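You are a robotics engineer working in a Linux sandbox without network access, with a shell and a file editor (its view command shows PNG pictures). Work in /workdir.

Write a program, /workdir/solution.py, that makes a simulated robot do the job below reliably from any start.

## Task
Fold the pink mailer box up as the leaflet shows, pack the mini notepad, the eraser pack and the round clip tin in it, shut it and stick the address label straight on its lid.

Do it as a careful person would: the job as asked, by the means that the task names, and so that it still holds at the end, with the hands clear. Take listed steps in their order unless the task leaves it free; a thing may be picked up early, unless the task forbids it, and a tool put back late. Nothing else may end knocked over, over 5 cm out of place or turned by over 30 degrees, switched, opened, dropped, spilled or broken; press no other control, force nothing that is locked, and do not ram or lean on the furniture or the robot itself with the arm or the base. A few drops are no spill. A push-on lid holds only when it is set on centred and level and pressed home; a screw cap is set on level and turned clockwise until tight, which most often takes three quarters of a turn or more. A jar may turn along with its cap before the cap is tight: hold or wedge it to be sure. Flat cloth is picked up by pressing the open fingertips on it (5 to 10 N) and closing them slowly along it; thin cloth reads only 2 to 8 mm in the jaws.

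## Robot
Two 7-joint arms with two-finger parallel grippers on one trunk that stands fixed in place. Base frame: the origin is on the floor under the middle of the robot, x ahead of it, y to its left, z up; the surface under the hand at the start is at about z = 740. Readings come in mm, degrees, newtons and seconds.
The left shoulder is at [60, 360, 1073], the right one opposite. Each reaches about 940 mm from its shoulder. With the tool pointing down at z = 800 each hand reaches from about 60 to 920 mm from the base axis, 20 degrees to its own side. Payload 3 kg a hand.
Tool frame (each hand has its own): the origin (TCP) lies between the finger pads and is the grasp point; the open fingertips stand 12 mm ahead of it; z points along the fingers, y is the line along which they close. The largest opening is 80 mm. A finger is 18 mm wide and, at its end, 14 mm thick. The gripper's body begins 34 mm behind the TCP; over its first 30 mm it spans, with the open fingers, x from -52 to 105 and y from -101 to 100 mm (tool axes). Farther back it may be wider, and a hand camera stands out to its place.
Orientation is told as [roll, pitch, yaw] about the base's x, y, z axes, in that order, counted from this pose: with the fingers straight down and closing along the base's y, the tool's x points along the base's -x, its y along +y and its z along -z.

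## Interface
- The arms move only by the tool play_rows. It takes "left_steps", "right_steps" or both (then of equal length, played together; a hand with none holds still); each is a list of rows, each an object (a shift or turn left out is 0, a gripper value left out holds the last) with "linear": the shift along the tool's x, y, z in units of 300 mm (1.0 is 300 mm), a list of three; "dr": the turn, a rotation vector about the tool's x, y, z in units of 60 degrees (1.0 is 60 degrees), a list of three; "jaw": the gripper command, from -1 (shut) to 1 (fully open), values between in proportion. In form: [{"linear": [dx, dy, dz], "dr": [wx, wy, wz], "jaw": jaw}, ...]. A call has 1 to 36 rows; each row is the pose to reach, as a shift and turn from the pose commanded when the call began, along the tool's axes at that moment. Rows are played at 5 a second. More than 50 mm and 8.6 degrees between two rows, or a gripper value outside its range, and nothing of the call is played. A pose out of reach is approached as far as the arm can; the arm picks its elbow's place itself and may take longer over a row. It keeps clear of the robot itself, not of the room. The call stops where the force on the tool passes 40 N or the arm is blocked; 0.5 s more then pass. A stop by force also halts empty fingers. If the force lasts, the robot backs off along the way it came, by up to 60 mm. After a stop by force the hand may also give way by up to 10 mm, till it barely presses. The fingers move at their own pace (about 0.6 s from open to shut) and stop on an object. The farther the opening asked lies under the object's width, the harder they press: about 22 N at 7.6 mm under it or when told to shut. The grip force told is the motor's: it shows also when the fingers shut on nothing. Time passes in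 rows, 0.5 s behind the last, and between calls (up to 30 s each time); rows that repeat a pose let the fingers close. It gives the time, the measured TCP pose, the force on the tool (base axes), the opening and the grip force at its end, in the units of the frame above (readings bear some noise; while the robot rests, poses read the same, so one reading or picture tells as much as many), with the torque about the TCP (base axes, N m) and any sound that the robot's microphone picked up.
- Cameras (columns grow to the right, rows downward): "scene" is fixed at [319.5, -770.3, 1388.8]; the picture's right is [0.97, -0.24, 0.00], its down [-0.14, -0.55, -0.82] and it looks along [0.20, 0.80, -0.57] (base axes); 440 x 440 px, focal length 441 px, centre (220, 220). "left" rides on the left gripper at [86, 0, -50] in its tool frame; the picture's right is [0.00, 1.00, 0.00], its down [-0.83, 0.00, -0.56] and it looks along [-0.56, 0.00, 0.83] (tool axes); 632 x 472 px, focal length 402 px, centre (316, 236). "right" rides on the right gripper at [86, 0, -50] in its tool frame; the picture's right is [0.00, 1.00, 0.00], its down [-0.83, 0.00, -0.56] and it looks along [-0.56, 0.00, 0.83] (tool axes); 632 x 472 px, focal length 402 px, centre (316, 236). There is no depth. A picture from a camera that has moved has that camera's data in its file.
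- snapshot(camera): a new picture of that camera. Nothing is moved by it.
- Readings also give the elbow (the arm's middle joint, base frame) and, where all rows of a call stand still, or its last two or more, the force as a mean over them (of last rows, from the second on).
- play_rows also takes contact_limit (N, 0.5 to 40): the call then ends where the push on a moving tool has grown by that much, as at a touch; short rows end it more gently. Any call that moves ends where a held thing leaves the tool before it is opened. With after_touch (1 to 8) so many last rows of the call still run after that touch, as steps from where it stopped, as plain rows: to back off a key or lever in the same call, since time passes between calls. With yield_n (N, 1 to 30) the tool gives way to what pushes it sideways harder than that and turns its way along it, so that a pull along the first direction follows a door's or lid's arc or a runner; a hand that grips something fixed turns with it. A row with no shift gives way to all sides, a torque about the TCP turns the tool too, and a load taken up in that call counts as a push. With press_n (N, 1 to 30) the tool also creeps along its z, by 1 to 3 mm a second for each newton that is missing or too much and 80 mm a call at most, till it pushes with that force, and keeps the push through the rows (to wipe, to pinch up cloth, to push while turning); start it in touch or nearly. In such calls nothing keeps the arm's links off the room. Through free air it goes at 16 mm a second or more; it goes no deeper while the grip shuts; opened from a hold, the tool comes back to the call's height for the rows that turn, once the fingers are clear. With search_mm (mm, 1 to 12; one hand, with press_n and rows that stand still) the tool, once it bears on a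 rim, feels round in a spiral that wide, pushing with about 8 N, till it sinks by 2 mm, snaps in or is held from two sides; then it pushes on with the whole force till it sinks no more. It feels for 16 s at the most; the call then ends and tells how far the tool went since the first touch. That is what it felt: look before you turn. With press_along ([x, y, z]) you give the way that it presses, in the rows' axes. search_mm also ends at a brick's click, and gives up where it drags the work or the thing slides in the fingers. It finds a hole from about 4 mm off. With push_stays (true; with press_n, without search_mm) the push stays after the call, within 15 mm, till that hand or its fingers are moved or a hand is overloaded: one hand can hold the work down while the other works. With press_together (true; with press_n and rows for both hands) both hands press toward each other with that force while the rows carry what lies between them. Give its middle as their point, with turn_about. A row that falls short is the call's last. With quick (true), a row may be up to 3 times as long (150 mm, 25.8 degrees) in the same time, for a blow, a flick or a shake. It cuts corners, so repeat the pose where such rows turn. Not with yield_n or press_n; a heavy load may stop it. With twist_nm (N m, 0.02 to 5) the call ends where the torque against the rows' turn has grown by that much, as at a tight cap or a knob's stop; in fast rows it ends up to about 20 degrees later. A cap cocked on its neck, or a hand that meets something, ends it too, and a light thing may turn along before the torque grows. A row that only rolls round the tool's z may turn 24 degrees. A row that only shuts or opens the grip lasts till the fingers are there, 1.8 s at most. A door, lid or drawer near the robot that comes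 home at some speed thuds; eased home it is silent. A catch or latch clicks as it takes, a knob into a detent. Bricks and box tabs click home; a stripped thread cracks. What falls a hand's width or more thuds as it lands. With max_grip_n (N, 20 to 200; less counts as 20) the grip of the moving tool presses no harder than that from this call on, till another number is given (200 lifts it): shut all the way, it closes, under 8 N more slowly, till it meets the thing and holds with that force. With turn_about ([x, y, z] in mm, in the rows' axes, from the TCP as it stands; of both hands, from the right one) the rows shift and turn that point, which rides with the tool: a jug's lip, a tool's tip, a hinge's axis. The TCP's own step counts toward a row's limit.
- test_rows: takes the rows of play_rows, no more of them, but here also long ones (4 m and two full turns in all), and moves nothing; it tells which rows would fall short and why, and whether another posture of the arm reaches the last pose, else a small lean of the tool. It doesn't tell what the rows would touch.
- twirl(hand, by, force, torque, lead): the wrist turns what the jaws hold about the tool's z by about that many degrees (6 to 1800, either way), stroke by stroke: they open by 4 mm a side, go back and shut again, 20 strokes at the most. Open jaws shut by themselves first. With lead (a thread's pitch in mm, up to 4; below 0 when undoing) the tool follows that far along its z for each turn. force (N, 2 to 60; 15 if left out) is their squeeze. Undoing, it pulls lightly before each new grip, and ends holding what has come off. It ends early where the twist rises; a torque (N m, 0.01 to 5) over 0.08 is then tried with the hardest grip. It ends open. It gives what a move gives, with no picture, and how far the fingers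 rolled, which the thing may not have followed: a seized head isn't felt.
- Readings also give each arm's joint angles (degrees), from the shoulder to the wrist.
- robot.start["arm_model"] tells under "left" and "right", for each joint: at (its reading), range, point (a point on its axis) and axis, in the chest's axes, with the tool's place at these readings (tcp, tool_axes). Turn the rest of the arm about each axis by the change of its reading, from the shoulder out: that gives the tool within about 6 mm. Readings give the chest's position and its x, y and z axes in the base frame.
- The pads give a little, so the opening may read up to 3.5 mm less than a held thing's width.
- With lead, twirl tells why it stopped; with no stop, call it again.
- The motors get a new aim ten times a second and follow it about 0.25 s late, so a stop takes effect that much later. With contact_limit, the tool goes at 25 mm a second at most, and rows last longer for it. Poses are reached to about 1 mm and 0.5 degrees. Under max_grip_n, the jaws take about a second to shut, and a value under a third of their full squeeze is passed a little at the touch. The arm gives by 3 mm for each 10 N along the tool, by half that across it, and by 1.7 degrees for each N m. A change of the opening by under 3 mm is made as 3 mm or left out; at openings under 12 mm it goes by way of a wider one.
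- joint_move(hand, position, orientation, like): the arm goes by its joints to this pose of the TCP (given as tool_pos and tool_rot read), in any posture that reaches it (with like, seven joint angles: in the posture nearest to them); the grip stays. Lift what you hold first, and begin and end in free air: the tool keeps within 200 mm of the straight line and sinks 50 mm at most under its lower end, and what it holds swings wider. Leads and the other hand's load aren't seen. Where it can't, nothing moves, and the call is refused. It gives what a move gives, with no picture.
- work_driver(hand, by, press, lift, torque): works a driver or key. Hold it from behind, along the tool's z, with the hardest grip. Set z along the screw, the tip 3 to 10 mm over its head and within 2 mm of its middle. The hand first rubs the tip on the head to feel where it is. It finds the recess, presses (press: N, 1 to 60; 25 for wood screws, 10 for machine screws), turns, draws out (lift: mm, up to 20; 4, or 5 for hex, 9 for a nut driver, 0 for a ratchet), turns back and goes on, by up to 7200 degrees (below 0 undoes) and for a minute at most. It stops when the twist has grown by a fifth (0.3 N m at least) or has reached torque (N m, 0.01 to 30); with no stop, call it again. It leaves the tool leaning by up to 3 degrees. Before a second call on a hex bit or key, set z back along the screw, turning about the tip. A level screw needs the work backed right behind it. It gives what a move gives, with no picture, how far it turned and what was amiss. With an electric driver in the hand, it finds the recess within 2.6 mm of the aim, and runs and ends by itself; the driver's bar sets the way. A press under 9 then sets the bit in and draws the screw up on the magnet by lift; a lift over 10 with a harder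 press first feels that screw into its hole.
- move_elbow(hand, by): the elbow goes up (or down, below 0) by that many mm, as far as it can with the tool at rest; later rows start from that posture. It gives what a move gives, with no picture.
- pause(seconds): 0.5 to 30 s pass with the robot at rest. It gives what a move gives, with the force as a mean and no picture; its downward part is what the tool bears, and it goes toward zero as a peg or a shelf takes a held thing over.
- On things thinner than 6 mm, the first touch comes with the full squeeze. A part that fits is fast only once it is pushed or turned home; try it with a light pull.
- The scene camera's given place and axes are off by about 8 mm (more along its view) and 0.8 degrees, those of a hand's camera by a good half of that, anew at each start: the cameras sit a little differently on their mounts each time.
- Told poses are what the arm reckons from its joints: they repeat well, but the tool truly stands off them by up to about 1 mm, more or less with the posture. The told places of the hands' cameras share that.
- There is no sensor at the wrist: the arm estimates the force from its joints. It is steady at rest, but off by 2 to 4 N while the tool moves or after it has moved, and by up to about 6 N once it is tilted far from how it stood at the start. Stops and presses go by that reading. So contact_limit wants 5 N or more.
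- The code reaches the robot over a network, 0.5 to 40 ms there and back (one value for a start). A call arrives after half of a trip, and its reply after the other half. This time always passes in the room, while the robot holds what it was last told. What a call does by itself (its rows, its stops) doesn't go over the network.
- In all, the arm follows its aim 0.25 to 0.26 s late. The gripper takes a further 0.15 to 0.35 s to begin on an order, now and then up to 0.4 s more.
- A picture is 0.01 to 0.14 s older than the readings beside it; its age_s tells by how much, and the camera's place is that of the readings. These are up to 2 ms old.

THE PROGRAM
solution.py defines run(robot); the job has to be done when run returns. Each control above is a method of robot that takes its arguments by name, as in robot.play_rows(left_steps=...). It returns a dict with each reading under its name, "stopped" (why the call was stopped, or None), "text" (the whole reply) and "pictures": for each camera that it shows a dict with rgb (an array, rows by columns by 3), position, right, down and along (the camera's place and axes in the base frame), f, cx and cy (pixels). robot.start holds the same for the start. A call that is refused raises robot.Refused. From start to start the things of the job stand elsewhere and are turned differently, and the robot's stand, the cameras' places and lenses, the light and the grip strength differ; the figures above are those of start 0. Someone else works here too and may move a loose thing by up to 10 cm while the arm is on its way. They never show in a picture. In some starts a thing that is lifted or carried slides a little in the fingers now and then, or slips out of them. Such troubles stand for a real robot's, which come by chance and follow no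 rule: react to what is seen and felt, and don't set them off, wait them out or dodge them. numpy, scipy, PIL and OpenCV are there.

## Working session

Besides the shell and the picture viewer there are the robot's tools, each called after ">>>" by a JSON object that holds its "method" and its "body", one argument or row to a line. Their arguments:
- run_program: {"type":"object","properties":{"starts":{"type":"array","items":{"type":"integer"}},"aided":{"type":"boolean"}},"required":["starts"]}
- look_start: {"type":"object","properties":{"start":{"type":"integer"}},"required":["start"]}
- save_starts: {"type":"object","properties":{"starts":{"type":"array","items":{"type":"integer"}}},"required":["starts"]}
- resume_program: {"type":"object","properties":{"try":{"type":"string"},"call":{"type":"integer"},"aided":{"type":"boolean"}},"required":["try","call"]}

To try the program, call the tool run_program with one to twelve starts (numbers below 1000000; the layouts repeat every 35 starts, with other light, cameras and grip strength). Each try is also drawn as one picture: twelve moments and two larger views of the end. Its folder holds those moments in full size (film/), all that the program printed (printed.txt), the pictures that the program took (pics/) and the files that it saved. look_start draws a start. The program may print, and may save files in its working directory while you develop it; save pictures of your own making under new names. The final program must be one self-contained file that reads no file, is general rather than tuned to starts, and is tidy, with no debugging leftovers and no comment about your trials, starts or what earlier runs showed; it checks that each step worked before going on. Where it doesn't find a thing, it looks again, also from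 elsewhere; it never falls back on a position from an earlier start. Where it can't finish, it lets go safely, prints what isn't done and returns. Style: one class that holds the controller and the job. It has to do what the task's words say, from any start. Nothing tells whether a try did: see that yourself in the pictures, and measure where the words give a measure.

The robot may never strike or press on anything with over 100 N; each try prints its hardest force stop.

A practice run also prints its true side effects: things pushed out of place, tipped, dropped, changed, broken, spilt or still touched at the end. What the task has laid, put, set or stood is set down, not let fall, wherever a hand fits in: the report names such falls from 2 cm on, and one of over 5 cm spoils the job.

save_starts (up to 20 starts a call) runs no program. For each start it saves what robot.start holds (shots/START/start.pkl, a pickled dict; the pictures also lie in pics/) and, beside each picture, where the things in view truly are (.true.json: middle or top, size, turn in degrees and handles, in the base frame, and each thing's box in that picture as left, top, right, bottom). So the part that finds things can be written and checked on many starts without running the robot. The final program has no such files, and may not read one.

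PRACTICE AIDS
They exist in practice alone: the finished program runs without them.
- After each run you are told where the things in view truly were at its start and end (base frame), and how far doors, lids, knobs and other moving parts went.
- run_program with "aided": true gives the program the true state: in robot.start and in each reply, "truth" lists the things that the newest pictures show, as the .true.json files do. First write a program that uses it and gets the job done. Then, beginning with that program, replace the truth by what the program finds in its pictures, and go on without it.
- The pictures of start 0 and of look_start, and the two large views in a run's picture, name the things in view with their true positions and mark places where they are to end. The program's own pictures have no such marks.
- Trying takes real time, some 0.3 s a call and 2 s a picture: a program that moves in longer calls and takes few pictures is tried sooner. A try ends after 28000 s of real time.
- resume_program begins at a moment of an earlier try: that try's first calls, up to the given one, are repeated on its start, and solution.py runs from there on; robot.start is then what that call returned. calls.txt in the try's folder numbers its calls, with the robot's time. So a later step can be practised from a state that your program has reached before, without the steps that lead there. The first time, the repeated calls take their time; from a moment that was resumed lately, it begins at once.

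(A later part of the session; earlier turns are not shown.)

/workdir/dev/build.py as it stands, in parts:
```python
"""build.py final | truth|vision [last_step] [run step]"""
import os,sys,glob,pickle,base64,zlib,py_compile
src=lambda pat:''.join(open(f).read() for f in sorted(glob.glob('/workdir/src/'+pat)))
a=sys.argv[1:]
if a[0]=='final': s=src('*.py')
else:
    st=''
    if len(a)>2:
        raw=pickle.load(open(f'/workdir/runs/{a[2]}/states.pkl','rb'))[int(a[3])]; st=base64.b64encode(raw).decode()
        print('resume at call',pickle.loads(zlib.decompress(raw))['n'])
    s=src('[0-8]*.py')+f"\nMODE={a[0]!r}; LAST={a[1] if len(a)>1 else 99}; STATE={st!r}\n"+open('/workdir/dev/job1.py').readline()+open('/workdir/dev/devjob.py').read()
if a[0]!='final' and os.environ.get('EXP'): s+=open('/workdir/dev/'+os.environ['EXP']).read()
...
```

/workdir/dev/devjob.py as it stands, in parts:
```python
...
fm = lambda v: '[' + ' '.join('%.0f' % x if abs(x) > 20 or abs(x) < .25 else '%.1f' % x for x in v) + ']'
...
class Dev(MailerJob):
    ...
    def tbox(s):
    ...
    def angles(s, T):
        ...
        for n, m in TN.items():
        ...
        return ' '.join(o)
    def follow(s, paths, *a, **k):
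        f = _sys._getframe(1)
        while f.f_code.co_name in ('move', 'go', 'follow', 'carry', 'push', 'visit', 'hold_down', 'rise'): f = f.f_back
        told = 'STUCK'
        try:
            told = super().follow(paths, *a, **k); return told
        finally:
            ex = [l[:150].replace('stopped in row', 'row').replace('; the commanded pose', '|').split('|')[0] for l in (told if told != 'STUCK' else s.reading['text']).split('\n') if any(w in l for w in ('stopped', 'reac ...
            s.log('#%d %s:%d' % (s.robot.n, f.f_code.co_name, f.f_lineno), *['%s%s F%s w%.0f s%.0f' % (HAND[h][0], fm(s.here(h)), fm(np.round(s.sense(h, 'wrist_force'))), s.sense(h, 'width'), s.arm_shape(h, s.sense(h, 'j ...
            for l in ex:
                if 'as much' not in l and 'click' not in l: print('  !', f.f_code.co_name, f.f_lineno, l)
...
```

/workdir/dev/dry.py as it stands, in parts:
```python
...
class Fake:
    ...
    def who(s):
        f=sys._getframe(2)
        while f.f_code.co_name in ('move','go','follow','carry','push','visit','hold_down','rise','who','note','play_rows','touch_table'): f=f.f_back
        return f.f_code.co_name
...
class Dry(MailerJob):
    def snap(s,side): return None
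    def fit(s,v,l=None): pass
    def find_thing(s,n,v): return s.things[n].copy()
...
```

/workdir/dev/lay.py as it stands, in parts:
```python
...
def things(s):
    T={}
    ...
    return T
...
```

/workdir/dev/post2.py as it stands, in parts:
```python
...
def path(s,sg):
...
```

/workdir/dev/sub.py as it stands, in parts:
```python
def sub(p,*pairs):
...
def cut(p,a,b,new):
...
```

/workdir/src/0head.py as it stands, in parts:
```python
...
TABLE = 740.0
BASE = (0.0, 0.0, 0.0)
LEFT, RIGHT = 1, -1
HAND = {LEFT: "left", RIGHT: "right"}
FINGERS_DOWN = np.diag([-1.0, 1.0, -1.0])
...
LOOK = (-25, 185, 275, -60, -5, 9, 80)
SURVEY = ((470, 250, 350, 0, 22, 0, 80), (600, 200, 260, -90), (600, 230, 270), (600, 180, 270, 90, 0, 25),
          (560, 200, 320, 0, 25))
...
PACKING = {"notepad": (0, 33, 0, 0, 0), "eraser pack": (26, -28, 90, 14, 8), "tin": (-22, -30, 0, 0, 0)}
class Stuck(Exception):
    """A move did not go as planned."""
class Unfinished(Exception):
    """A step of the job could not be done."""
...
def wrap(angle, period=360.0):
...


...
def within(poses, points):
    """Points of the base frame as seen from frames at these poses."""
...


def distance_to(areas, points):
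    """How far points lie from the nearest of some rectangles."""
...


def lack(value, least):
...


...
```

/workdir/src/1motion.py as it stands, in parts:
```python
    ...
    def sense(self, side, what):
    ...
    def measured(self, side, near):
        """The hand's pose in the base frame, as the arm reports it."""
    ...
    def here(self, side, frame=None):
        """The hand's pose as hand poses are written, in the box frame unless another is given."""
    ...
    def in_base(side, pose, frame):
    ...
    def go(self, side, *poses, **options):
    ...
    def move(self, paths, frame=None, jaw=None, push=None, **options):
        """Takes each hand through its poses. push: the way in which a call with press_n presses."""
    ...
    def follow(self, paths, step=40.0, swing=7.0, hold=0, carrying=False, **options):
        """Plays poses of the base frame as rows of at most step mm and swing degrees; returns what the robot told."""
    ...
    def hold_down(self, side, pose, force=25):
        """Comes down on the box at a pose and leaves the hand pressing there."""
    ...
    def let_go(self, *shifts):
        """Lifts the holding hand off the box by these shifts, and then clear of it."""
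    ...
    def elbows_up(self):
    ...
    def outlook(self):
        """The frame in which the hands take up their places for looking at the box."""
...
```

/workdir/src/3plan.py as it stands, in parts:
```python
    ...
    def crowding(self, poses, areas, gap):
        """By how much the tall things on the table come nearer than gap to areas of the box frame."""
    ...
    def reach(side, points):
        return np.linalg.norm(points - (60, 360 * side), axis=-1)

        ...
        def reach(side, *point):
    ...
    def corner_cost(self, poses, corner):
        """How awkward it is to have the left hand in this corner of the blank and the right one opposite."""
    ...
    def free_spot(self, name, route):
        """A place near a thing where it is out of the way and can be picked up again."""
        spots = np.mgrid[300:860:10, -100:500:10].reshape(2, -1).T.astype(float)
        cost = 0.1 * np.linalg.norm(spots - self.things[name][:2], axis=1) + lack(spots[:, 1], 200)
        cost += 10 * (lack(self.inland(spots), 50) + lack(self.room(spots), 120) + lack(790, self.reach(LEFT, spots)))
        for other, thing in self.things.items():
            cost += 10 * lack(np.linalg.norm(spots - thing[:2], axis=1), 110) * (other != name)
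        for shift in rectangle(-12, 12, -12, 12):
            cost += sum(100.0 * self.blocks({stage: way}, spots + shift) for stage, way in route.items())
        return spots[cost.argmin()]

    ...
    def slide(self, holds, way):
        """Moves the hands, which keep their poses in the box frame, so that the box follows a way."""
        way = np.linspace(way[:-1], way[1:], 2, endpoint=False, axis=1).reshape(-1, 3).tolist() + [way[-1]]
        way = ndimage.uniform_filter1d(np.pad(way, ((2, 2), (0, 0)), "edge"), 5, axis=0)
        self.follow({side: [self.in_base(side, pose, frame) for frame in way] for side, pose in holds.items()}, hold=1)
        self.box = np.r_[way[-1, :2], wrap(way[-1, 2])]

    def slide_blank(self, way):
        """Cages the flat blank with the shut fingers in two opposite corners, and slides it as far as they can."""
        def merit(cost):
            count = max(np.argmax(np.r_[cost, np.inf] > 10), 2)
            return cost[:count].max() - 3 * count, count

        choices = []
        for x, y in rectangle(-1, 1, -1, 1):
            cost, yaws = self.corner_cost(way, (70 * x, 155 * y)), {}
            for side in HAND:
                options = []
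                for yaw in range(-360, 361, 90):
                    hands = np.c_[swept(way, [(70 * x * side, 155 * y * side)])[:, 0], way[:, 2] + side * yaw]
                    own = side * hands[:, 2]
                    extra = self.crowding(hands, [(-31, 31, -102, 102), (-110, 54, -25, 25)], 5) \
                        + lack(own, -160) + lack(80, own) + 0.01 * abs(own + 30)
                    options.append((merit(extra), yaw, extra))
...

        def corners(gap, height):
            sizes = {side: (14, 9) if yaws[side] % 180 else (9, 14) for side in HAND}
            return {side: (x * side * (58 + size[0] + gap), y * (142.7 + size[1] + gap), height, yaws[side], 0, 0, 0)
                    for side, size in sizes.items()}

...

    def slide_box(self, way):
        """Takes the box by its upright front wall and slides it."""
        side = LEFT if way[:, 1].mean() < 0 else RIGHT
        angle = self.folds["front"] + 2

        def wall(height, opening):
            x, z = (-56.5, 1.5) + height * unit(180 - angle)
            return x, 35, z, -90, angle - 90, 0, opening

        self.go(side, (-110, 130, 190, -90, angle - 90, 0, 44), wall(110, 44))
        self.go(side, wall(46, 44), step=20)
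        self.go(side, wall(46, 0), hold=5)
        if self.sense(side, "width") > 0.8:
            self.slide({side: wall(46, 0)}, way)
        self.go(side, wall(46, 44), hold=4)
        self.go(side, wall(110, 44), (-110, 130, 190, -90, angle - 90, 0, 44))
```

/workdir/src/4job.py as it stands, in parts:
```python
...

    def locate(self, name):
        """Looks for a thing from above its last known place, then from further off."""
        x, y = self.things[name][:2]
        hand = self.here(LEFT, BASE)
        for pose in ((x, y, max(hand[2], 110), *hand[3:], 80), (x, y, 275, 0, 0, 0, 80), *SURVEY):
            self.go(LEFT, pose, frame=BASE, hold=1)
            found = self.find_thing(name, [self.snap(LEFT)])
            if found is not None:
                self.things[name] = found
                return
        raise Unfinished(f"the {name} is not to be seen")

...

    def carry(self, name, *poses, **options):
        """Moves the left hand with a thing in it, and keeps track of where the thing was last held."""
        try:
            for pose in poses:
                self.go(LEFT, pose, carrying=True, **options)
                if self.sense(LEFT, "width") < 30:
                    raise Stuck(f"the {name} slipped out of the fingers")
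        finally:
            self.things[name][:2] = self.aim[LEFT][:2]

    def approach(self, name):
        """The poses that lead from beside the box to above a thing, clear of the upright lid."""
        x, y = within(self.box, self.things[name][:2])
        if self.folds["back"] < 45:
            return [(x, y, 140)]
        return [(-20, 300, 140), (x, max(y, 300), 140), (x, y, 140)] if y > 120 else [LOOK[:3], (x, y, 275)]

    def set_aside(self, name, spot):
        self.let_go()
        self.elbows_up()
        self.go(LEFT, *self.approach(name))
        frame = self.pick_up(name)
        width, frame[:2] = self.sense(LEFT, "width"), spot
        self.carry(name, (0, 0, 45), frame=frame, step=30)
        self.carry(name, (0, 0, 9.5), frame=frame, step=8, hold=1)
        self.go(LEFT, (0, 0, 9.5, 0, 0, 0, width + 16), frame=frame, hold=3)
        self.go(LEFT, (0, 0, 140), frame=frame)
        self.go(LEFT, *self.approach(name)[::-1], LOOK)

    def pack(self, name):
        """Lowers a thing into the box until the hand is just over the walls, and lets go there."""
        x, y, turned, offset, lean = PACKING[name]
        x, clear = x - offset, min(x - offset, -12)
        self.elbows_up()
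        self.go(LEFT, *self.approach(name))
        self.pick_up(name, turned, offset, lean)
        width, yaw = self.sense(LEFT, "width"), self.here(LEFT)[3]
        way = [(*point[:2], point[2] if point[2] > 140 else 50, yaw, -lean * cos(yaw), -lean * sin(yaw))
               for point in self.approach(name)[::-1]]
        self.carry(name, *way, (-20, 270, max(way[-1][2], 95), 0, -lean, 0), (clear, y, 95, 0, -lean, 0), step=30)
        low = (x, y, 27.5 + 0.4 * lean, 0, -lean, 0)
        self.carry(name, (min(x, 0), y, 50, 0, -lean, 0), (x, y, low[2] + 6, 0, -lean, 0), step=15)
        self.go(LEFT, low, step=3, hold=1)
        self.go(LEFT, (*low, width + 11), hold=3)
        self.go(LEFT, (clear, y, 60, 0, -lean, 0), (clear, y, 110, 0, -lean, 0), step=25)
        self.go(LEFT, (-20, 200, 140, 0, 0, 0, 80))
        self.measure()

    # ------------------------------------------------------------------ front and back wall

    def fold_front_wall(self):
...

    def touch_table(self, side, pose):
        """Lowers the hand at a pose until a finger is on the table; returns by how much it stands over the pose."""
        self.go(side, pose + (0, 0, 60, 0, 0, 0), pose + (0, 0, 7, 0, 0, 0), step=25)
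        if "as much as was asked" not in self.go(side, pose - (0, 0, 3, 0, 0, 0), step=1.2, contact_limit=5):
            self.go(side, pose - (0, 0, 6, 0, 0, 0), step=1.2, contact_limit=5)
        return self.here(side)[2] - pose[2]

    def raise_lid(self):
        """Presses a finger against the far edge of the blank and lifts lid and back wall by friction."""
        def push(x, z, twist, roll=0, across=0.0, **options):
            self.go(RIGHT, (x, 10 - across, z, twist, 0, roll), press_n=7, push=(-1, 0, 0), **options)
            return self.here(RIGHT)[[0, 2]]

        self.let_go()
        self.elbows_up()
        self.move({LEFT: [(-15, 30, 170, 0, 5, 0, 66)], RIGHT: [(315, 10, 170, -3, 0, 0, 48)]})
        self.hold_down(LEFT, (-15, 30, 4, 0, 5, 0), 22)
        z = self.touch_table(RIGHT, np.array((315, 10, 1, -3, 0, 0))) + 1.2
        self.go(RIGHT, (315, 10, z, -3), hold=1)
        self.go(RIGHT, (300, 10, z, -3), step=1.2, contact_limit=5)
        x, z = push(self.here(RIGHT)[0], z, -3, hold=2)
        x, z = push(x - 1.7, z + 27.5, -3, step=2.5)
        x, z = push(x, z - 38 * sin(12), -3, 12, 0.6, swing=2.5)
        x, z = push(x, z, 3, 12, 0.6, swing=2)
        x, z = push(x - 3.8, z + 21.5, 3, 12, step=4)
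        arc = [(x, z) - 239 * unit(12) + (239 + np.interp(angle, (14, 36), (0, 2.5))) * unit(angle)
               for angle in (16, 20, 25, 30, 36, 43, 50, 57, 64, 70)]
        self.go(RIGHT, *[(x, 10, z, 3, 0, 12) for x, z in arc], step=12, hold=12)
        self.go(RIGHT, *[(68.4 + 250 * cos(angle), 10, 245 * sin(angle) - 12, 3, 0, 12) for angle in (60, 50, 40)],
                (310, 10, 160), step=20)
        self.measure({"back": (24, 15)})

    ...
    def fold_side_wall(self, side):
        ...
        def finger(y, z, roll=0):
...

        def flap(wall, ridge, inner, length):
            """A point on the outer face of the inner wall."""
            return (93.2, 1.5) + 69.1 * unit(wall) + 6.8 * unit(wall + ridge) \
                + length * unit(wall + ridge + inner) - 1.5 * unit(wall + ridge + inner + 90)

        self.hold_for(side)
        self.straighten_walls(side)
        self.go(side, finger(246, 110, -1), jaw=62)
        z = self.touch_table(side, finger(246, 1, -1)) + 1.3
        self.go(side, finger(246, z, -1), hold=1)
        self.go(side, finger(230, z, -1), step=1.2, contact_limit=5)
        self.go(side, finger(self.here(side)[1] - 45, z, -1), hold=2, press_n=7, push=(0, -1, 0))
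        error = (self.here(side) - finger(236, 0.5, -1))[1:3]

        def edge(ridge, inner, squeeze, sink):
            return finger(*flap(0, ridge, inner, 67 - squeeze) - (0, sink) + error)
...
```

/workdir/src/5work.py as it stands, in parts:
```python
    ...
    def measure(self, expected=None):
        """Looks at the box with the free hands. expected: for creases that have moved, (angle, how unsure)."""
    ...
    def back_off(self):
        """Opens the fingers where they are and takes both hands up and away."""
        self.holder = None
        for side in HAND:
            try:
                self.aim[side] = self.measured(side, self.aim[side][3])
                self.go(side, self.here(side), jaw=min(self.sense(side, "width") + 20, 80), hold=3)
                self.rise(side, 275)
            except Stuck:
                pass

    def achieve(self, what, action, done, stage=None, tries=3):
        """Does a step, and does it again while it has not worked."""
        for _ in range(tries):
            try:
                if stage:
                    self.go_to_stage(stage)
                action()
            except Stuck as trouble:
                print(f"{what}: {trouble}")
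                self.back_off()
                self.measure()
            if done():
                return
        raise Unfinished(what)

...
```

```bash
cd /workdir; grep -n "slide\|route\|fit" runs/076_start24/log.txt | head -24 | sed -E 's/ -?0\.0?\b/ 0/g; s/-0\b/0/g; s/([0-9])\.0\b/\1/g' | cut -c1-210; ls runs/076_start24 runs/076_start24/film | head -30 | tr '\n' ' '
```

```text
8:18 route f[392 0 -14.7]30 b[392 0 -14.7]1 r[562 -36 10.3]18 l[552 -24 03]3 c[552 -24 03]1
9:31 #16 slide_blank:768 l[77 -157 140 -90 0 0] F[-3 0 1] w0 s-1 r[-72 -162 141 180 0 0] F[1 1 0] w0 s0 box[543 -48 130]
10:31 fit box[543 -48 130]
11:33 #19 slide_blank:771 l[76 -157 12.4 -90 0 0] F[-2 0 2] w0 s-2 r[-72 -162 12.3 180 0 0] F[0 2 -1] w0 s1 box[543 -48 130]
12:34 #20 slide_blank:772 l[72 -152 1.7 -90 0 0] F[-2 0 1] w0 s-2 r[-68 -158 1.5 180 0 0] F[0 0 -2] w0 s1 box[543 -48 130]
13:39 #21 slide:734 l[-25 -126 2 -125 0 0] F[-2 0 0] w0 s-7 r[36 -207 1.5 215 0 0] F[0 1 -2] w0 s1 box[512 -71 96]
14:40 #22 slide_blank:775 l[76 -155 11.6 -90 0 0] F[-2 0 0] w0 s-7 r[-71 -161 11.6 180 0 0] F[0 1 -3] w0 s2 box[512 -71 96]
15:43 #23 slide_blank:776 l[77 -155 140 -90 0 0] F[0 0 0] w0 s-7 r[-71 -161 140 180 0 0] F[0 0 -3] w0 s53 box[512 -71 96]
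17:49 fit box[512 -71 96]
18:49 route f[392 1 -14]23 b[392 1 -14]1 r[552 -23 11]17 l[532 -11 -4]4 c[532 -11 -4]1
19:56 #27 slide_blank:768 l[77 156 141 -90 0 0] F[-1 0 0] w0 s-4 r[-77 156 140 90 04 0] F[0 1 -2] w0 s37 box[512 -71 96]
20:56 fit box[512 -71 96]
21:58 #30 slide_blank:771 l[77 157 11.7 -90 0 0] F[-1 1 1] w0 s-12 r[-77 157 12.9 90 0 0] F[-1 0 -2] w0 s38 box[512 -71 96]
22:60 #31 slide_blank:772 l[72 152 07 -90 0 0] F[-1 -1 1] w0 s-12 r[-71 153 2.2 90 0 0] F[0 1 -2] w0 s37 box[512 -71 96]
23:69 #33 slide:734 l[196 3.4 1 -180 03 0] F[-2 0 0] w0 s-22 r[-107 -148 1.8 180 03 0] F[1 -1 -3] w0 s30 box[434 -34 6]
24:70 #34 slide_blank:775 l[76 155 11 -90 0 03] F[-1 1 1] w0 s-22 r[-76 155 11.6 90 03 03] F[0 0 -3] w0 s29 box[434 -34 6]
25:72 #35 slide_blank:776 l[77 155 139 -90 0 03] F[-1 0 0] w0 s-17 r[-75 156 140 90 0 0] F[0 0 -2] w0 s33 box[434 -34 6]
27:77 fit box[434 -34 6]
28:77 route f[384 -10 1]6 b[404 -10 1]3 r[554 -22 11]16 l[534 -10 -4]4 c[534 -10 -4]1
29:82 #39 slide_blank:768 l[72 162 139 0 0 0] F[-1 0 2] w0 s9 r[-72 162 141 0 0 03] F[1 1 -2] w0 s47 box[434 -34 6]
30:82 fit box[434 -34 6]
31:83 #42 slide_blank:771 l[72 162 12.4 0 0 0] F[-2 1 2] w0 s18 r[-73 162 11.8 0 0 0] F[0 2 -2] w0 s44 box[434 -34 6]
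32:85 #43 slide_blank:772 l[72 161 1.9 0 0 0] F[-1 0 0] w0 s21 r[-72 162 2.1 0 0 0] F[0 0 -1] w10 s44 box[434 -34 6] row 5 (right hand): the force on the tool passed its limit at 40 N (the readings are from aft
38:95 fit box[436 -30 4]
runs/076_start24: calls.txt film film.png fits.pkl log.txt pics printed.txt solution.py states.pkl  runs/076_start24/film: 00_0s.png 01_13s.png 02_31s.png 03_49s.png 04_56s.png 05_77s.png 06_83s.png 07_90s.png 08_95s.png 09_108s.png 10_114s.png 11_120s.png 
```

```bash
cd /workdir; cat > dev/e1.py <<'E'
def work(s):
    for h in HAND: s.aim[h]=s.measured(h,0)
    s.box=b0=np.array([512.,-71,96]); holds={LEFT:(72.5,152.2,1.6,-90,0,0,0),RIGHT:(-72.5,152.2,1.6,90,0,0,0)}
    s.follow({h:[s.in_base(h,p,b0)] for h,p in holds.items()})
    way=np.linspace(b0,(392,0,-14),41)
    for k in range(0,40,4):
        s.follow({h:[s.in_base(h,p,f) for f in way[k+1:k+5]] for h,p in holds.items()})
        s.robot.snapshot(camera='scene'); s.box=s.tbox(); print(fm(way[k+4]-s.box),*[fm(s.here(h)[:3]) for h in HAND],s.angles(s.robot.fresh))
Dev.work=work
E
EXP=e1.py python dev/build.py truth 99 076_start24 1
```

```text
resume at call 15
```

>>> {"method": "resume_program", "body": {
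  "try": "076_start24",
  "call": 31,
  "aided": true
}}

```text
start 24: the program ran to its end; ended at 74 s after 21 calls; force stops 0; side effects: order box right front ear is still touched; order box left back ear is still touched; picture: runs/077_start24/film.png
truly, at the start (base frame, mm): pink mailer box middle [543.0, -48.0, 741.0], turned 40.0 degrees; mini notepad middle [353.0, 287.0, 748.0], turned -81.0 degrees; pink mailer box inside top [540.0, -45.0, 743.0], turned 40.0 degrees; eraser pack middle [637.0, 267.0, 748.0], turned -80.0 degrees; round clip tin middle [475.0, 289.0, 748.0], turned -154.0 degrees; address label middle [389.0, -393.0, 815.0], turned -50.0 degrees; pink mailer box left front ear middle [513.0, -191.0, 741.0], turned to -0.0 degrees (shut 90.0, open 0.0); pink mailer box left outer wall middle [445.0, -131.0, 741.0], turned to -0.0 degrees (shut 90.0, open 0.0); pink mailer box left wall top middle [417.0, -156.0, 741.0], turned to 0.0 degrees (shut 90.0, open 0.0); pink mailer box front wall middle [602.0, -117.0, 741.0], turned to 0.0 degrees (shut 90.0, open 0.0); pink mailer box left inner wall middle [388.0, -180.0, 741.0], turned to 0.0 degrees (shut 90.0, open 0.0); pink mailer box left back ear middle [397.0, -55.0, 741.0], turned to 0.0 degrees (shut 90.0, open 0.0); label feeder middle [422.0, -365.0, 777.0], turned -50.0 degrees; pink mailer box back wall middle [484.0, 21.0, 741.0], turned to -0.0 degrees (shut 90.0, open 0.0); pink mailer box right lid wing middle [508.0, 159.0, 741.0], turned to 0.0 degrees (shut 90.0, open 0.0); pink mailer box tuck flap middle [371.0, 155.0, 741.0], turned to -0.0 degrees (shut 90.0, open 0.0)
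truly, at the end (base frame, mm): pink mailer box middle [393.0, 0.0, 742.0], turned -103.0 degrees; eraser pack middle [637.0, 267.0, 748.0], turned -80.0 degrees; round clip tin middle [475.0, 289.0, 748.0], turned -154.0 degrees; address label middle [389.0, -393.0, 815.0], turned -50.0 degrees; pink mailer box right front ear middle [279.0, -92.0, 742.0], turned to 0.1 degrees (shut 90.0, open 0.0); pink mailer box left back ear middle [506.0, 92.0, 742.0], turned to 0.3 degrees (shut 90.0, open 0.0); pink mailer box left wall top middle [431.0, 162.0, 742.0], turned to 0.1 degrees (shut 90.0, open 0.0); pink mailer box left outer wall middle [422.0, 125.0, 742.0], turned to -0.0 degrees (shut 90.0, open 0.0); pink mailer box right wall top middle [355.0, -161.0, 742.0], turned to 0.1 degrees (shut 90.0, open 0.0); pink mailer box right outer wall middle [364.0, -125.0, 742.0], turned to 0.0 degrees (shut 90.0, open 0.0); pink mailer box left inner wall middle [439.0, 198.0, 742.0], turned to -0.0 degrees (shut 90.0, open 0.0); pink mailer box right inner wall middle [347.0, -198.0, 742.0], turned to 0.0 degrees (shut 90.0, open 0.0); pink mailer box left lid wing middle [593.0, 64.0, 742.0], turned to 0.0 degrees (shut 90.0, open 0.0); pink mailer box front wall middle [305.0, 21.0, 742.0], turned to -0.0 degrees (shut 90.0, open 0.0); pink mailer box back wall middle [482.0, -21.0, 742.0], turned to 0.0 degrees (shut 90.0, open 0.0); pink mailer box right back ear middle [454.0, -132.0, 742.0], turned to 0.2 degrees (shut 90.0, open 0.0)
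truly, parts that move: pink mailer box left front ear turns from 90 (shut) to 0 (open) degrees: -0 at the start, -0 to -0 on the way, 0 at the end; pink mailer box left outer wall turns from 90 (shut) to 0 (open) degrees: -0 at the start, -0 to -0 on the way, -0 at the end; pink mailer box left wall top turns from 90 (shut) to 0 (open) degrees: 0 at the start, 0 to 0.1 on the way, 0.1 at the end; pink mailer box front wall turns from 90 (shut) to 0 (open) degrees: 0 at the start, 0 to 0 on the way, -0 at the end; pink mailer box left inner wall turns from 90 (shut) to 0 (open) degrees: 0 at the start, 0 to 0 on the way, -0 at the end; pink mailer box left back ear turns from 90 (shut) to 0 (open) degrees: 0 at the start, 0 to 0.4 on the way, 0.3 at the end; pink mailer box back wall turns from 90 (shut) to 0 (open) degrees: -0 at the start, -0 to -0 on the way, 0 at the end; pink mailer box right lid wing turns from 90 (shut) to 0 (open) degrees: 0 at the start, 0 to 0 on the way, 0 at the end
[0 1.1 -1.0] [76 152 2.4] [-74 151 1.5] box[500 -65 86]
[0 1.2 -1.0] [77 151 2.2] [-75 151 1.4] box[488 -58 75]
[0 1.3 -1.0] [77 152 1.6] [-74 151 1.4] box[476 -51 64]
[1.0 0.4 -1.0] [76 150 2.2] [-75 152 1.6] box[463 -43 53]
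[1.0 0.5 -1.0] [76 151 2.0] [-75 151 1.8] box[451 -36 42]
[1.0 -0.4 -1.0] [75 151 1.7] [-75 152 1.7] box[439 -28 31]
[0 0.7 -1.0] [75 151 2.0] [-75 150 2.4] box[428 -22 20.0]
[0 -0 -1.0] [75 151 1.6] [-76 152 2.8] box[416 -14.0 9.0]
[-1.0 -0 -1.0] [74 151 1.5] [-77 152 3.0] box[405 -7.0 -2.0]
[-1.0 0 -1.0] [74 151 1.9] [-77 151 3.3] box[393 0 -13.0]
end t=74 step 0
```

```bash
cd /workdir; cat > /tmp/p.py <<'E'
import sys; sys.path.insert(0,'/workdir/dev')
from sub import *
sub('src/3plan.py',"lack(790, self.reach(LEFT, spots))","lack(750, self.reach(LEFT, spots))",
"cost, yaws = self.corner_cost(way, (70 * x, 155 * y)), {}","cost, yaws = self.corner_cost(way, (70 * x, 155 * y)) + 5 * (x * y * (way[-1, 2] - way[0, 2]) < -10), {}")
cut('src/3plan.py','        def corners(gap, height):','    def slide_box','''        def corners(gap, heights):
            sizes = {side: (14, 9) if yaws[side] % 180 else (9, 14) for side in HAND}
            return {side: np.array((x * side * (58 + size[0] + gap), y * (143.2 + size[1] + gap), height, yaws[side], 0, 0))
                    for (side, size), height in zip(sizes.items(), np.broadcast_to(heights, 2))}

        def visit(gap, heights, **options):
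            self.move({side: [pose] for side, pose in corners(gap, heights).items()}, jaw=0, **options)

        self.box = way[0]
        visit(5, 140, hold=1)
        self.fit([self.snap(side) for side in HAND])
        if np.linalg.norm((self.box - way[0]) * (1, 1, 3)) < 12:
            visit(5, 12, step=30)
            for leg in np.array_split(way[1:count], (count + 4) // 6):
                heights = [self.touch_table(side, pose) + 1.0 for side, pose in corners(4, 0).items()]
                visit(4, heights)
                visit(0.5, heights, step=2)
                self.slide(corners(0.5, heights), np.r_[[self.box], leg])
                visit(4, heights, step=2)
            visit(4, 12, step=6)
            visit(4, 140)
        self.box[2] = wrap(self.box[2])

''')
sub('src/3plan.py',"        self.box = np.r_[way[-1, :2], wrap(way[-1, 2])]","        self.box = way[-1]")
cut('src/4job.py','    def touch_table','    def raise_lid','''    def touch_table(self, side, pose):
        """Lowers the hand at a pose until a finger is on the table; returns by how much it stands over the pose."""
        if self.here(side)[2] > pose[2] + 9:
            self.go(side, pose + (0, 0, 8, 0, 0, 0), step=15)
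        if "as much as was asked" not in self.go(side, pose - (0, 0, 3, 0, 0, 0), step=1.2, contact_limit=5):
            self.go(side, pose - (0, 0, 6, 0, 0, 0), step=1.2, contact_limit=5)
        return self.here(side)[2] - pose[2]

''')
sub('src/4job.py',"self.go(side, finger(246, 110, -1), jaw=62)","self.go(side, finger(246, 110, -1), finger(246, 60, -1), jaw=62)",
"        self.hold_down(LEFT, (-15, 30, 4, 0, 5, 0), 22)\n","        self.hold_down(LEFT, (-15, 30, 4, 0, 5, 0), 22)\n        self.go(RIGHT, (315, 10, 60, -3))\n")
cut('src/4job.py','    def locate','    def carry','''    def beside(self, name):
        """The place of a thing, or the nearest one at which the left arm is not stretched out."""
        offset = self.things[name][:2] - SHOULDER
        return SHOULDER + offset * min(1, 740 / np.linalg.norm(offset))

    def locate(self, name):
        """Looks for a thing from above its last known place, then from further off."""
        x, y = self.beside(name)
        hand = self.here(LEFT, BASE)
        for pose in ((x, y, max(hand[2], 110), *hand[3:], 80), (x, y, 275, 0, 0, 0, 80), *SURVEY):
            self.go(LEFT, pose, frame=BASE, hold=1)
            found = self.find_thing(name, [self.snap(LEFT)])
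            if found is not None:
                self.things[name] = found
                return
        raise Unfinished(f"the {name} is not to be seen")

    def plan_grasp(self, name, turned, offset, lean):
        """The frame in which the left hand takes a thing, and its lean there, which is larger for far things."""
        x, y, heading = self.things[name]
        yaws = np.arange(-120, 61, 15) if name == "tin" else wrap(heading + turned + 30, 180) - 30 + np.array([0, 180, -180])
        frames = np.array([(x, y, yaw) for yaw in yaws])
        inward = within(frames, SHOULDER) / self.reach(LEFT, (x, y))
        needed = lack(780, self.reach(LEFT, (x, y))) / 4
        hand = [(-31 - offset, 31 - offset, -102, 102), (-110 - offset, 54, -25, 25)]
        cost = self.crowding(frames, hand, 10) + lack(yaws, -160) + lack(80, yaws) + needed * (1 + inward[:, 0])
        for other in self.things.keys() - {name}:
            cost += lack(distance_to([(-9 - offset, 9, -54, 54)], within(frames, self.things[other][:2])), 45)
        best = np.argmin(cost + 0.02 * abs(yaws - self.aim[LEFT][3]))
        lean = max(lean, min(needed / max(-inward[best, 0], 0.3), 20))
        return frames[best], (0, -lean, np.clip(2 * needed * inward[best, 1], -5, 5))

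    def pick_up(self, name, turned=0, offset=0, lean=0):
        """Takes a thing off the table with the left hand; returns the frame and attitude in which it did so."""
        def reach_to(*heights, **options):
            self.go(LEFT, *[(-offset, 0, height, *hand) for height in heights], frame=frame, **options)

        for _ in range(4):
            self.locate(name)
            frame, hand = self.plan_grasp(name, turned, offset, lean)
            reach_to(110, 50, jaw=80, hold=1)
            found = self.find_thing(name, [self.snap(LEFT)])
            if found is not None and np.linalg.norm(found[:2] - frame[:2]) < 15:
                self.things[name] = found
                frame, hand = self.plan_grasp(name, turned, offset, lean)
                reach_to(30, 9, step=12)
                reach_to(9, jaw=0, hold=5)
                reach_to(45, step=15)
                if self.sense(LEFT, "width") > 30:
                    return frame, hand
            reach_to(110, jaw=80)
        raise Stuck(f"the {name} does not stay in the fingers")

''')
cut('src/4job.py','    def approach','    # ------------------------------------------------------------------ front and back','''    def approach(self, name):
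        """The points that lead from beside the box to above a thing, clear of the upright lid."""
        x, y = within(self.box, self.beside(name))
        if self.folds["back"] < 45:
            return [(x, y, 140)]
        return [(-20, 300, 140), (x, max(y, 300), 140), (x, y, 140)] if y > 120 else [LOOK[:3], (x, y, 275)]

    def level(self, points):
        """Poses at these points of the box frame with the hand turned straight ahead."""
        return [(*point, -wrap(self.box[2])) for point in points]

    def set_aside(self, name, spot):
        self.let_go()
        self.elbows_up()
        self.go(LEFT, *self.level(self.approach(name)))
        frame, hand = self.pick_up(name)
        width, frame[:2] = self.sense(LEFT, "width"), spot
        self.carry(name, (0, 0, 45, *hand), frame=frame, step=30)
        self.carry(name, (0, 0, 9.5, *hand), frame=frame, step=8, hold=1)
        self.go(LEFT, (0, 0, 9.5, *hand, width + 16), frame=frame, hold=3)
        self.go(LEFT, (0, 0, 140), frame=frame)
        self.go(LEFT, *self.level(self.approach(name)[::-1]))
        self.go(LEFT, LOOK, frame=self.outlook())

    def pack(self, name):
        """Lowers a thing into the box until the hand is just over the walls, and lets go there."""
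        x, y, turned, offset, lean = PACKING[name]
        x, clear = x - offset, min(x - offset, -12)
        self.elbows_up()
        self.go(LEFT, *self.approach(name))
        lean = -self.pick_up(name, turned, offset, lean)[1][1]
        width, hand = self.sense(LEFT, "width"), self.here(LEFT)[3:]
        way = [(*point[:2], point[2] if point[2] > 140 else 50, *hand) for point in self.approach(name)[::-1]]
        self.carry(name, *way, (-20, 270, max(way[-1][2], 95), 0, -lean, 0), (clear, y, 95, 0, -lean, 0), step=30)
        low = (x, y, 27.5 + 0.4 * lean, 0, -lean, 0)
        self.carry(name, (min(x, 0), y, 50, 0, -lean, 0), (x, y, low[2] + 6, 0, -lean, 0), step=15)
        self.go(LEFT, low, step=3, hold=1)
        self.go(LEFT, (*low, width + 11), hold=3)
        self.go(LEFT, (clear, y, 60, 0, -lean, 0), (clear, y, 110, 0, -lean, 0), step=25)
        self.go(LEFT, (-20, 200, 140, 0, 0, 0, 80))
        self.measure()

''')
sub('src/0head.py','BASE = (0.0, 0.0, 0.0)\n','BASE = (0.0, 0.0, 0.0)\nSHOULDER = np.array([60.0, 360.0])\n')
sub('src/3plan.py',"points - (60, 360 * side)","points - SHOULDER * (1, side)")
sub('src/5work.py',"except Stuck as trouble:","except (Stuck, self.robot.Refused) as trouble:","            except Stuck:\n","            except (Stuck, self.robot.Refused):\n")
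sub('dev/devjob.py',"'hold_down', 'rise')","'hold_down', 'rise', 'reach_to')","w%.0f s%.0f' %","w%.0f s%.0f j%d' %","'joint angles'))[2]) for h","'joint angles'))[2], s.sense(h, 'joint angles')[2]) for h")
E
python /tmp/p.py; export OMP_NUM_THREADS=1; (python dev/dry.py 19 >/tmp/o1 2>&1 & python dev/dry.py 32 > /tmp/o2 2>&1; wait); cat /tmp/o1 /tmp/o2 | cut -c1-200; python dev/build.py truth
```

```text
19 [578.5 -87.4 -14.3] cage[ 528 -123  -14] park tin [670. 250.]crease the front wall: the tin does not stay in the fingers
 park tin [670. 250.]crease the front wall: the tin does not stay in the fingers
 park tin [670. 250.]crease the front wall: the tin does not stay in the fingers
Not done: crease the front wall

  t=291 
32 [571.  -12.5 -15.3] cage[521 -61 -15]
   ! set_swivel right [ 607. -358.  241.] [11. -2. -2.] [-72.  15.  74. 125. -17.  50.   1.] >[581  59 -20] >[551  11 -15]pack the notepad: the notepad does not stay in the fingers
pack the notepad: the notepad does not stay in the fingers
pack the notepad: the notepad does not stay in the fingers
Not done: pack the notepad

  t=684 set_swivel.r:-9/4
```

```bash
cd /workdir; sed -i "s/'hold_down','rise','who'/'hold_down','rise','reach_to','who'/" dev/dry.py; export OMP_NUM_THREADS=1; (python dev/dry.py 19 >/tmp/o1 2>&1 & python dev/dry.py 32 > /tmp/o2 2>&1; wait); cat /tmp/o1 /tmp/o2 | cut -c1-200; python dev/build.py truth
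```

```text
19 [578.5 -87.4 -14.3] cage[ 528 -123  -14] park tin [670. 250.] >[558 -75  11]
  t=817 ear.gap:155/0 pack.gap:155/0
32 [571.  -12.5 -15.3] cage[521 -61 -15]
   ! set_swivel right [ 607. -358.  241.] [11. -2. -2.] [-72.  15.  74. 125. -17.  50.   1.] >[581  59 -20] >[551  11 -15]
  t=813 set_swivel.r:-9/4
```

>>> {"method": "run_program", "body": {
  "starts": [0,24,32],
  "aided": true
}}

```text
start 0: the program ran to its end; ended at 1125 s after 563 calls; force stops 1, the hardest at 40 N; side effects: none; picture: runs/078_start0/film.png
truly, at the start (base frame, mm): pink mailer box middle [461.0, -8.0, 741.0], turned -100.0 degrees; mini notepad middle [459.0, 330.0, 748.0], turned -101.0 degrees; pink mailer box inside top [464.0, -9.0, 743.0], turned -100.0 degrees; eraser pack middle [623.0, 186.0, 748.0], turned -102.0 degrees; round clip tin middle [407.0, 236.0, 748.0], turned 23.0 degrees; address label middle [624.0, -355.0, 815.0], turned -104.0 degrees; pink mailer box right lid wing middle [619.0, -146.0, 741.0], turned to 0.0 degrees (shut 90.0, open 0.0); pink mailer box right back ear middle [528.0, -137.0, 741.0], turned to 0.0 degrees (shut 90.0, open 0.0); pink mailer box lid middle [638.0, -40.0, 741.0], turned to -0.0 degrees (shut 90.0, open 0.0); pink mailer box right outer wall middle [438.0, -134.0, 741.0], turned to -0.0 degrees (shut 90.0, open 0.0); pink mailer box back wall middle [550.0, -24.0, 741.0], turned to -0.0 degrees (shut 90.0, open 0.0); pink mailer box right wall top middle [431.0, -171.0, 741.0], turned to 0.0 degrees (shut 90.0, open 0.0); label feeder middle [666.0, -365.0, 777.0], turned -104.0 degrees; pink mailer box right inner wall middle [424.0, -208.0, 741.0], turned to 0.0 degrees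 (shut 90.0, open 0.0); pink mailer box tuck flap middle [722.0, -56.0, 741.0], turned to -0.0 degrees (shut 90.0, open 0.0); pink mailer box right front ear middle [352.0, -105.0, 741.0], turned to -0.0 degrees (shut 90.0, open 0.0)
truly, at the end (base frame, mm): pink mailer box middle [515.0, 13.0, 741.0], turned -82.0 degrees; address label middle [501.0, -8.0, 810.0], turned -82.0 degrees; pink mailer box right wall top middle [528.0, -76.0, 811.0], turned to 87.5 degrees (shut 90.0, open 0.0); pink mailer box right lid wing middle [527.0, -62.0, 783.0], turned to 103.1 degrees (shut 90.0, open 0.0); pink mailer box right outer wall middle [528.0, -79.0, 776.0], turned to 89.6 degrees (shut 90.0, open 0.0); pink mailer box left lid wing middle [506.0, 91.0, 783.0], turned to 97.8 degrees (shut 90.0, open 0.0); pink mailer box right inner wall middle [527.0, -72.0, 777.0], turned to 91.9 degrees (shut 90.0, open 0.0); pink mailer box right front ear middle [495.0, -81.0, 775.0], turned to 89.5 degrees (shut 90.0, open 0.0); pink mailer box left front ear middle [470.0, 99.0, 775.0], turned to 87.4 degrees (shut 90.0, open 0.0); pink mailer box left back ear middle [533.0, 110.0, 774.0], turned to 82.1 degrees (shut 90.0, open 0.0); pink mailer box left inner wall middle [487.0, 214.0, 742.0], turned to -0.0 degrees (shut 90.0, open 0.0); pink mailer box left wall top middle [492.0, 177.0, 742.0], turned to 0.3 degrees (shut 90.0, open 0.0); pink mailer box lid middle [516.0, 13.0, 808.0], turned to 91.3 degrees (shut 90.0, open 0.0); pink mailer box left outer wall middle [497.0, 140.0, 742.0], turned to 0.0 degrees (shut 90.0, open 0.0); pink mailer box tuck flap middle [462.0, 6.0, 775.0], turned to 88.3 degrees (shut 90.0, open 0.0); pink mailer box front wall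 middle [458.0, 5.0, 776.0], turned to 88.1 degrees (shut 90.0, open 0.0)
truly, parts that move: pink mailer box right lid wing turns from 90 (shut) to 0 (open) degrees: 0 at the start, 0 to 172 on the way, 103.1 at the end; pink mailer box right back ear turns from 90 (shut) to 0 (open) degrees: 0 at the start, -42.6 to 151.3 on the way, 89.5 at the end; pink mailer box lid turns from 90 (shut) to 0 (open) degrees: -0 at the start, -4.5 to 91.3 on the way, 91.3 at the end; pink mailer box right outer wall turns from 90 (shut) to 0 (open) degrees: -0 at the start, -0 to 90.5 on the way, 89.6 at the end; pink mailer box back wall turns from 90 (shut) to 0 (open) degrees: -0 at the start, -0 to 153.1 on the way, 90.9 at the end; pink mailer box right wall top turns from 90 (shut) to 0 (open) degrees: 0 at the start, -1.1 to 88.9 on the way, 87.5 at the end; pink mailer box right inner wall turns from 90 (shut) to 0 (open) degrees: 0 at the start, -0.1 to 138.2 on the way, 91.9 at the end; pink mailer box tuck flap turns from 90 (shut) to 0 (open) degrees: -0 at the start, -0 to 114.8 on the way, 88.3 at the end
19 survey [460 -8.4 -10.2] [0.5 344 -90 -391] [626 -355 -14.0]
  ! crease_front_wall 1056 row 20 (left hand): the force on the tool passed its limit at 40 N (the readings are from after the stop)
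crease the front wall: stopped in row 20 (left hand): the force on the tool passed its limit at 40 N (the readings are from after the stop); the commanded pose is now the measured one
  step 5 crease the front wall tries 2
  step 8 fold the right wall tries 2
  ! fold_lid_flaps 1221 row 4 (right hand): the held thing left the tool
end t=1124 step 18

start 24: the program ran to its end; ended at 215 s after 119 calls; force stops 4, the hardest at 48 N; side effects: none; picture: runs/078_start24/film.png
truly, at the start (base frame, mm): pink mailer box middle [543.0, -48.0, 741.0], turned 40.0 degrees; mini notepad middle [353.0, 287.0, 748.0], turned -81.0 degrees; pink mailer box inside top [540.0, -45.0, 743.0], turned 40.0 degrees; eraser pack middle [637.0, 267.0, 748.0], turned -80.0 degrees; round clip tin middle [475.0, 289.0, 748.0], turned -154.0 degrees; address label middle [389.0, -393.0, 815.0], turned -50.0 degrees; pink mailer box left front ear middle [513.0, -191.0, 741.0], turned to -0.0 degrees (shut 90.0, open 0.0); pink mailer box left outer wall middle [445.0, -131.0, 741.0], turned to -0.0 degrees (shut 90.0, open 0.0); pink mailer box left wall top middle [417.0, -156.0, 741.0], turned to 0.0 degrees (shut 90.0, open 0.0); pink mailer box front wall middle [602.0, -117.0, 741.0], turned to 0.0 degrees (shut 90.0, open 0.0); pink mailer box left inner wall middle [388.0, -180.0, 741.0], turned to 0.0 degrees (shut 90.0, open 0.0); pink mailer box left back ear middle [397.0, -55.0, 741.0], turned to 0.0 degrees (shut 90.0, open 0.0); label feeder middle [422.0, -365.0, 777.0], turned -50.0 degrees; pink mailer box back wall middle [484.0, 21.0, 741.0], turned to -0.0 degrees (shut 90.0, open 0.0); pink mailer box right lid wing middle [508.0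, 159.0, 741.0], turned to 0.0 degrees (shut 90.0, open 0.0); pink mailer box tuck flap middle [371.0, 155.0, 741.0], turned to -0.0 degrees (shut 90.0, open 0.0)
truly, at the end (base frame, mm): pink mailer box middle [436.0, -34.0, 742.0], turned -78.0 degrees; mini notepad middle [353.0, 287.0, 748.0], turned -81.0 degrees; pink mailer box inside top [440.0, -33.0, 743.0], turned -78.0 degrees; eraser pack middle [637.0, 267.0, 748.0], turned -80.0 degrees; round clip tin middle [475.0, 289.0, 748.0], turned -154.0 degrees; address label middle [390.0, -393.0, 815.0], turned -50.0 degrees; pink mailer box right inner wall middle [479.0, -232.0, 742.0], turned to -0.0 degrees (shut 90.0, open 0.0); pink mailer box left wall top middle [400.0, 128.0, 742.0], turned to 0.1 degrees (shut 90.0, open 0.0); pink mailer box left inner wall middle [393.0, 165.0, 742.0], turned to -0.0 degrees (shut 90.0, open 0.0); pink mailer box right wall top middle [471.0, -196.0, 742.0], turned to 0.1 degrees (shut 90.0, open 0.0); label feeder middle [422.0, -365.0, 777.0], turned -50.0 degrees; pink mailer box left outer wall middle [409.0, 91.0, 742.0], turned to 0.0 degrees (shut 90.0, open 0.0); pink mailer box right outer wall middle [463.0, -159.0, 742.0], turned to 0.0 degrees (shut 90.0, open 0.0); pink mailer box left front ear middle [324.0, 60.0, 742.0], turned to 0.0 degrees (shut 90.0, open 0.0); pink mailer box right front ear middle [373.0, -165.0, 742.0], turned to 0.4 degrees (shut 90.0, open 0.0); pink mailer box left back ear middle [499.0, 98.0, 742.0], turned to 0.4 degrees (shut 90.0, open 0.0)
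truly, parts that move: pink mailer box left front ear turns from 90 (shut) to 0 (open) degrees: -0 at the start, -0 to -0 on the way, 0 at the end; pink mailer box left outer wall turns from 90 (shut) to 0 (open) degrees: -0 at the start, -0 to -0 on the way, 0 at the end; pink mailer box left wall top turns from 90 (shut) to 0 (open) degrees: 0 at the start, 0 to 0.1 on the way, 0.1 at the end; pink mailer box front wall turns from 90 (shut) to 0 (open) degrees: 0 at the start, 0 to 0 on the way, -0 at the end; pink mailer box left inner wall turns from 90 (shut) to 0 (open) degrees: 0 at the start, 0 to 0 on the way, -0 at the end; pink mailer box left back ear turns from 90 (shut) to 0 (open) degrees: 0 at the start, 0 to 0.6 on the way, 0.4 at the end; pink mailer box back wall turns from 90 (shut) to 0 (open) degrees: -0 at the start, -0 to -0 on the way, -0 at the end; pink mailer box right lid wing turns from 90 (shut) to 0 (open) degrees: 0 at the start, 0 to 0 on the way, 0 at the end
18 survey [542 -48 130] [0 293 -90 -403] [389 -392 40]
  ! slide_blank 811 row 5 (right hand): the force on the tool passed its limit at 40 N (the readings are from after the stop)
raise the front wall: stopped in row 5 (right hand): the force on the tool passed its limit at 40 N (the readings are from after the stop); the commanded pose is now the measured one
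  ! slide_blank 811 row 5 (right hand): the force on the tool passed its limit at 48 N (the readings are from after the stop)
raise the front wall: stopped in row 5 (right hand): the force on the tool passed its limit at 48 N (the readings are from after the stop); the commanded pose is now the measured one
  ! back_off 1318 row 1 (right hand): the force on the tool passed its limit at 40 N (the readings are from after the stop)
  ! slide_blank 811 row 5 (right hand): the force on the tool passed its limit at 40 N (the readings are from after the stop)
raise the front wall: stopped in row 5 (right hand): the force on the tool passed its limit at 40 N (the readings are from after the stop); the commanded pose is now the measured one
  step 1 raise the front wall tries 0
Not done: raise the front wall
end t=215 step 1

start 32: the program ran to its end; ended at 1036 s after 506 calls; force stops 0; side effects: none; picture: runs/078_start32/film.png
truly, at the start (base frame, mm): pink mailer box middle [571.0, -13.0, 741.0], turned -105.0 degrees; mini notepad middle [865.0, 240.0, 748.0], turned 6.0 degrees; pink mailer box inside top [574.0, -14.0, 743.0], turned -105.0 degrees; eraser pack middle [724.0, 326.0, 748.0], turned 47.0 degrees; round clip tin middle [551.0, 314.0, 748.0], turned -68.0 degrees; address label middle [534.0, -371.0, 815.0], turned -57.0 degrees; pink mailer box right back ear middle [626.0, -148.0, 741.0], turned to 0.0 degrees (shut 90.0, open 0.0); pink mailer box left front ear middle [515.0, 122.0, 741.0], turned to -0.0 degrees (shut 90.0, open 0.0); pink mailer box right lid wing middle [716.0, -165.0, 741.0], turned to 0.0 degrees (shut 90.0, open 0.0); pink mailer box left inner wall middle [625.0, 183.0, 741.0], turned to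 0.0 degrees (shut 90.0, open 0.0); pink mailer box right outer wall middle [537.0, -136.0, 741.0], turned to -0.0 degrees (shut 90.0, open 0.0); pink mailer box left wall top middle [615.0, 147.0, 741.0], turned to 0.0 degrees (shut 90.0, open 0.0); pink mailer box back wall middle [658.0, -37.0, 741.0], turned to -0.0 degrees (shut 90.0, open 0.0); pink mailer box right wall top middle [526.0, -173.0, 741.0], turned to 0.0 degrees (shut 90.0, open 0.0); pink mailer box lid middle [745.0, -61.0, 741.0], turned to -0.0 degrees (shut 90.0, open 0.0); pink mailer box left outer wall middle [605.0, 111.0, 741.0], turned to -0.0 degrees (shut 90.0, open 0.0)
truly, at the end (base frame, mm): address label middle [546.0, -19.0, 810.0], turned -101.0 degrees; pink mailer box left wall top middle [565.0, 87.0, 811.0], turned to 87.6 degrees (shut 90.0, open 0.0); pink mailer box right wall top middle [530.0, -90.0, 811.0], turned to 87.8 degrees (shut 90.0, open 0.0); pink mailer box left lid wing middle [564.0, 76.0, 783.0], turned to 97.9 degrees (shut 90.0, open 0.0); pink mailer box left outer wall middle [566.0, 91.0, 776.0], turned to 89.6 degrees (shut 90.0, open 0.0); pink mailer box right lid wing middle [534.0, -76.0, 784.0], turned to 103.1 degrees (shut 90.0, open 0.0); pink mailer box right outer wall middle [530.0, -93.0, 776.0], turned to 89.6 degrees (shut 90.0, open 0.0); pink mailer box left inner wall middle [564.0, 84.0, 777.0], turned to 91.8 degrees (shut 90.0, open 0.0); pink mailer box right inner wall middle [531.0, -86.0, 777.0], turned to 91.6 degrees (shut 90.0, open 0.0); pink mailer box lid middle [548.0, -1.0, 809.0], turned to 90.9 degrees (shut 90.0, open 0.0); label feeder middle [571.0, -347.0, 777.0], turned -57.0 degrees; pink mailer box tuck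 flap middle [495.0, 9.0, 776.0], turned to 88.7 degrees (shut 90.0, open 0.0); pink mailer box front wall middle [492.0, 10.0, 776.0], turned to 89.3 degrees (shut 90.0, open 0.0); pink mailer box back wall middle [602.0, -12.0, 776.0], turned to 91.1 degrees (shut 90.0, open 0.0)
truly, parts that move: pink mailer box right back ear turns from 90 (shut) to 0 (open) degrees: 0 at the start, -43.1 to 153.5 on the way, 89.5 at the end; pink mailer box left front ear turns from 90 (shut) to 0 (open) degrees: -0 at the start, -43.7 to 150.6 on the way, 89.5 at the end; pink mailer box right lid wing turns from 90 (shut) to 0 (open) degrees: 0 at the start, 0 to 172 on the way, 103.1 at the end; pink mailer box left inner wall turns from 90 (shut) to 0 (open) degrees: 0 at the start, -0.2 to 139.5 on the way, 91.8 at the end; pink mailer box right outer wall turns from 90 (shut) to 0 (open) degrees: -0 at the start, -0.1 to 90.4 on the way, 89.6 at the end; pink mailer box left wall top turns from 90 (shut) to 0 (open) degrees: 0 at the start, -0.5 to 89.8 on the way, 87.6 at the end; pink mailer box back wall turns from 90 (shut) to 0 (open) degrees: -0 at the start, -0 to 153.1 on the way, 91.1 at the end; pink mailer box right wall top turns from 90 (shut) to 0 (open) degrees: 0 at the start, 0 to 89.4 on the way, 87.8 at the end
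18 survey [571 -12.5 -15.3] [0 443 -90 -403] [535 -371 33]
  ! latch 1169 row 6 (right hand): the held thing left the tool
  ! fold_side_wall 1155 row 4 (left hand): the held thing left the tool
  ! latch 1169 row 6 (left hand): the held thing left the tool
  step 11 fold the left wall tries 2
  ! fold_lid_flaps 1221 row 4 (right hand): the held thing left the tool
end t=1036 step 18
```

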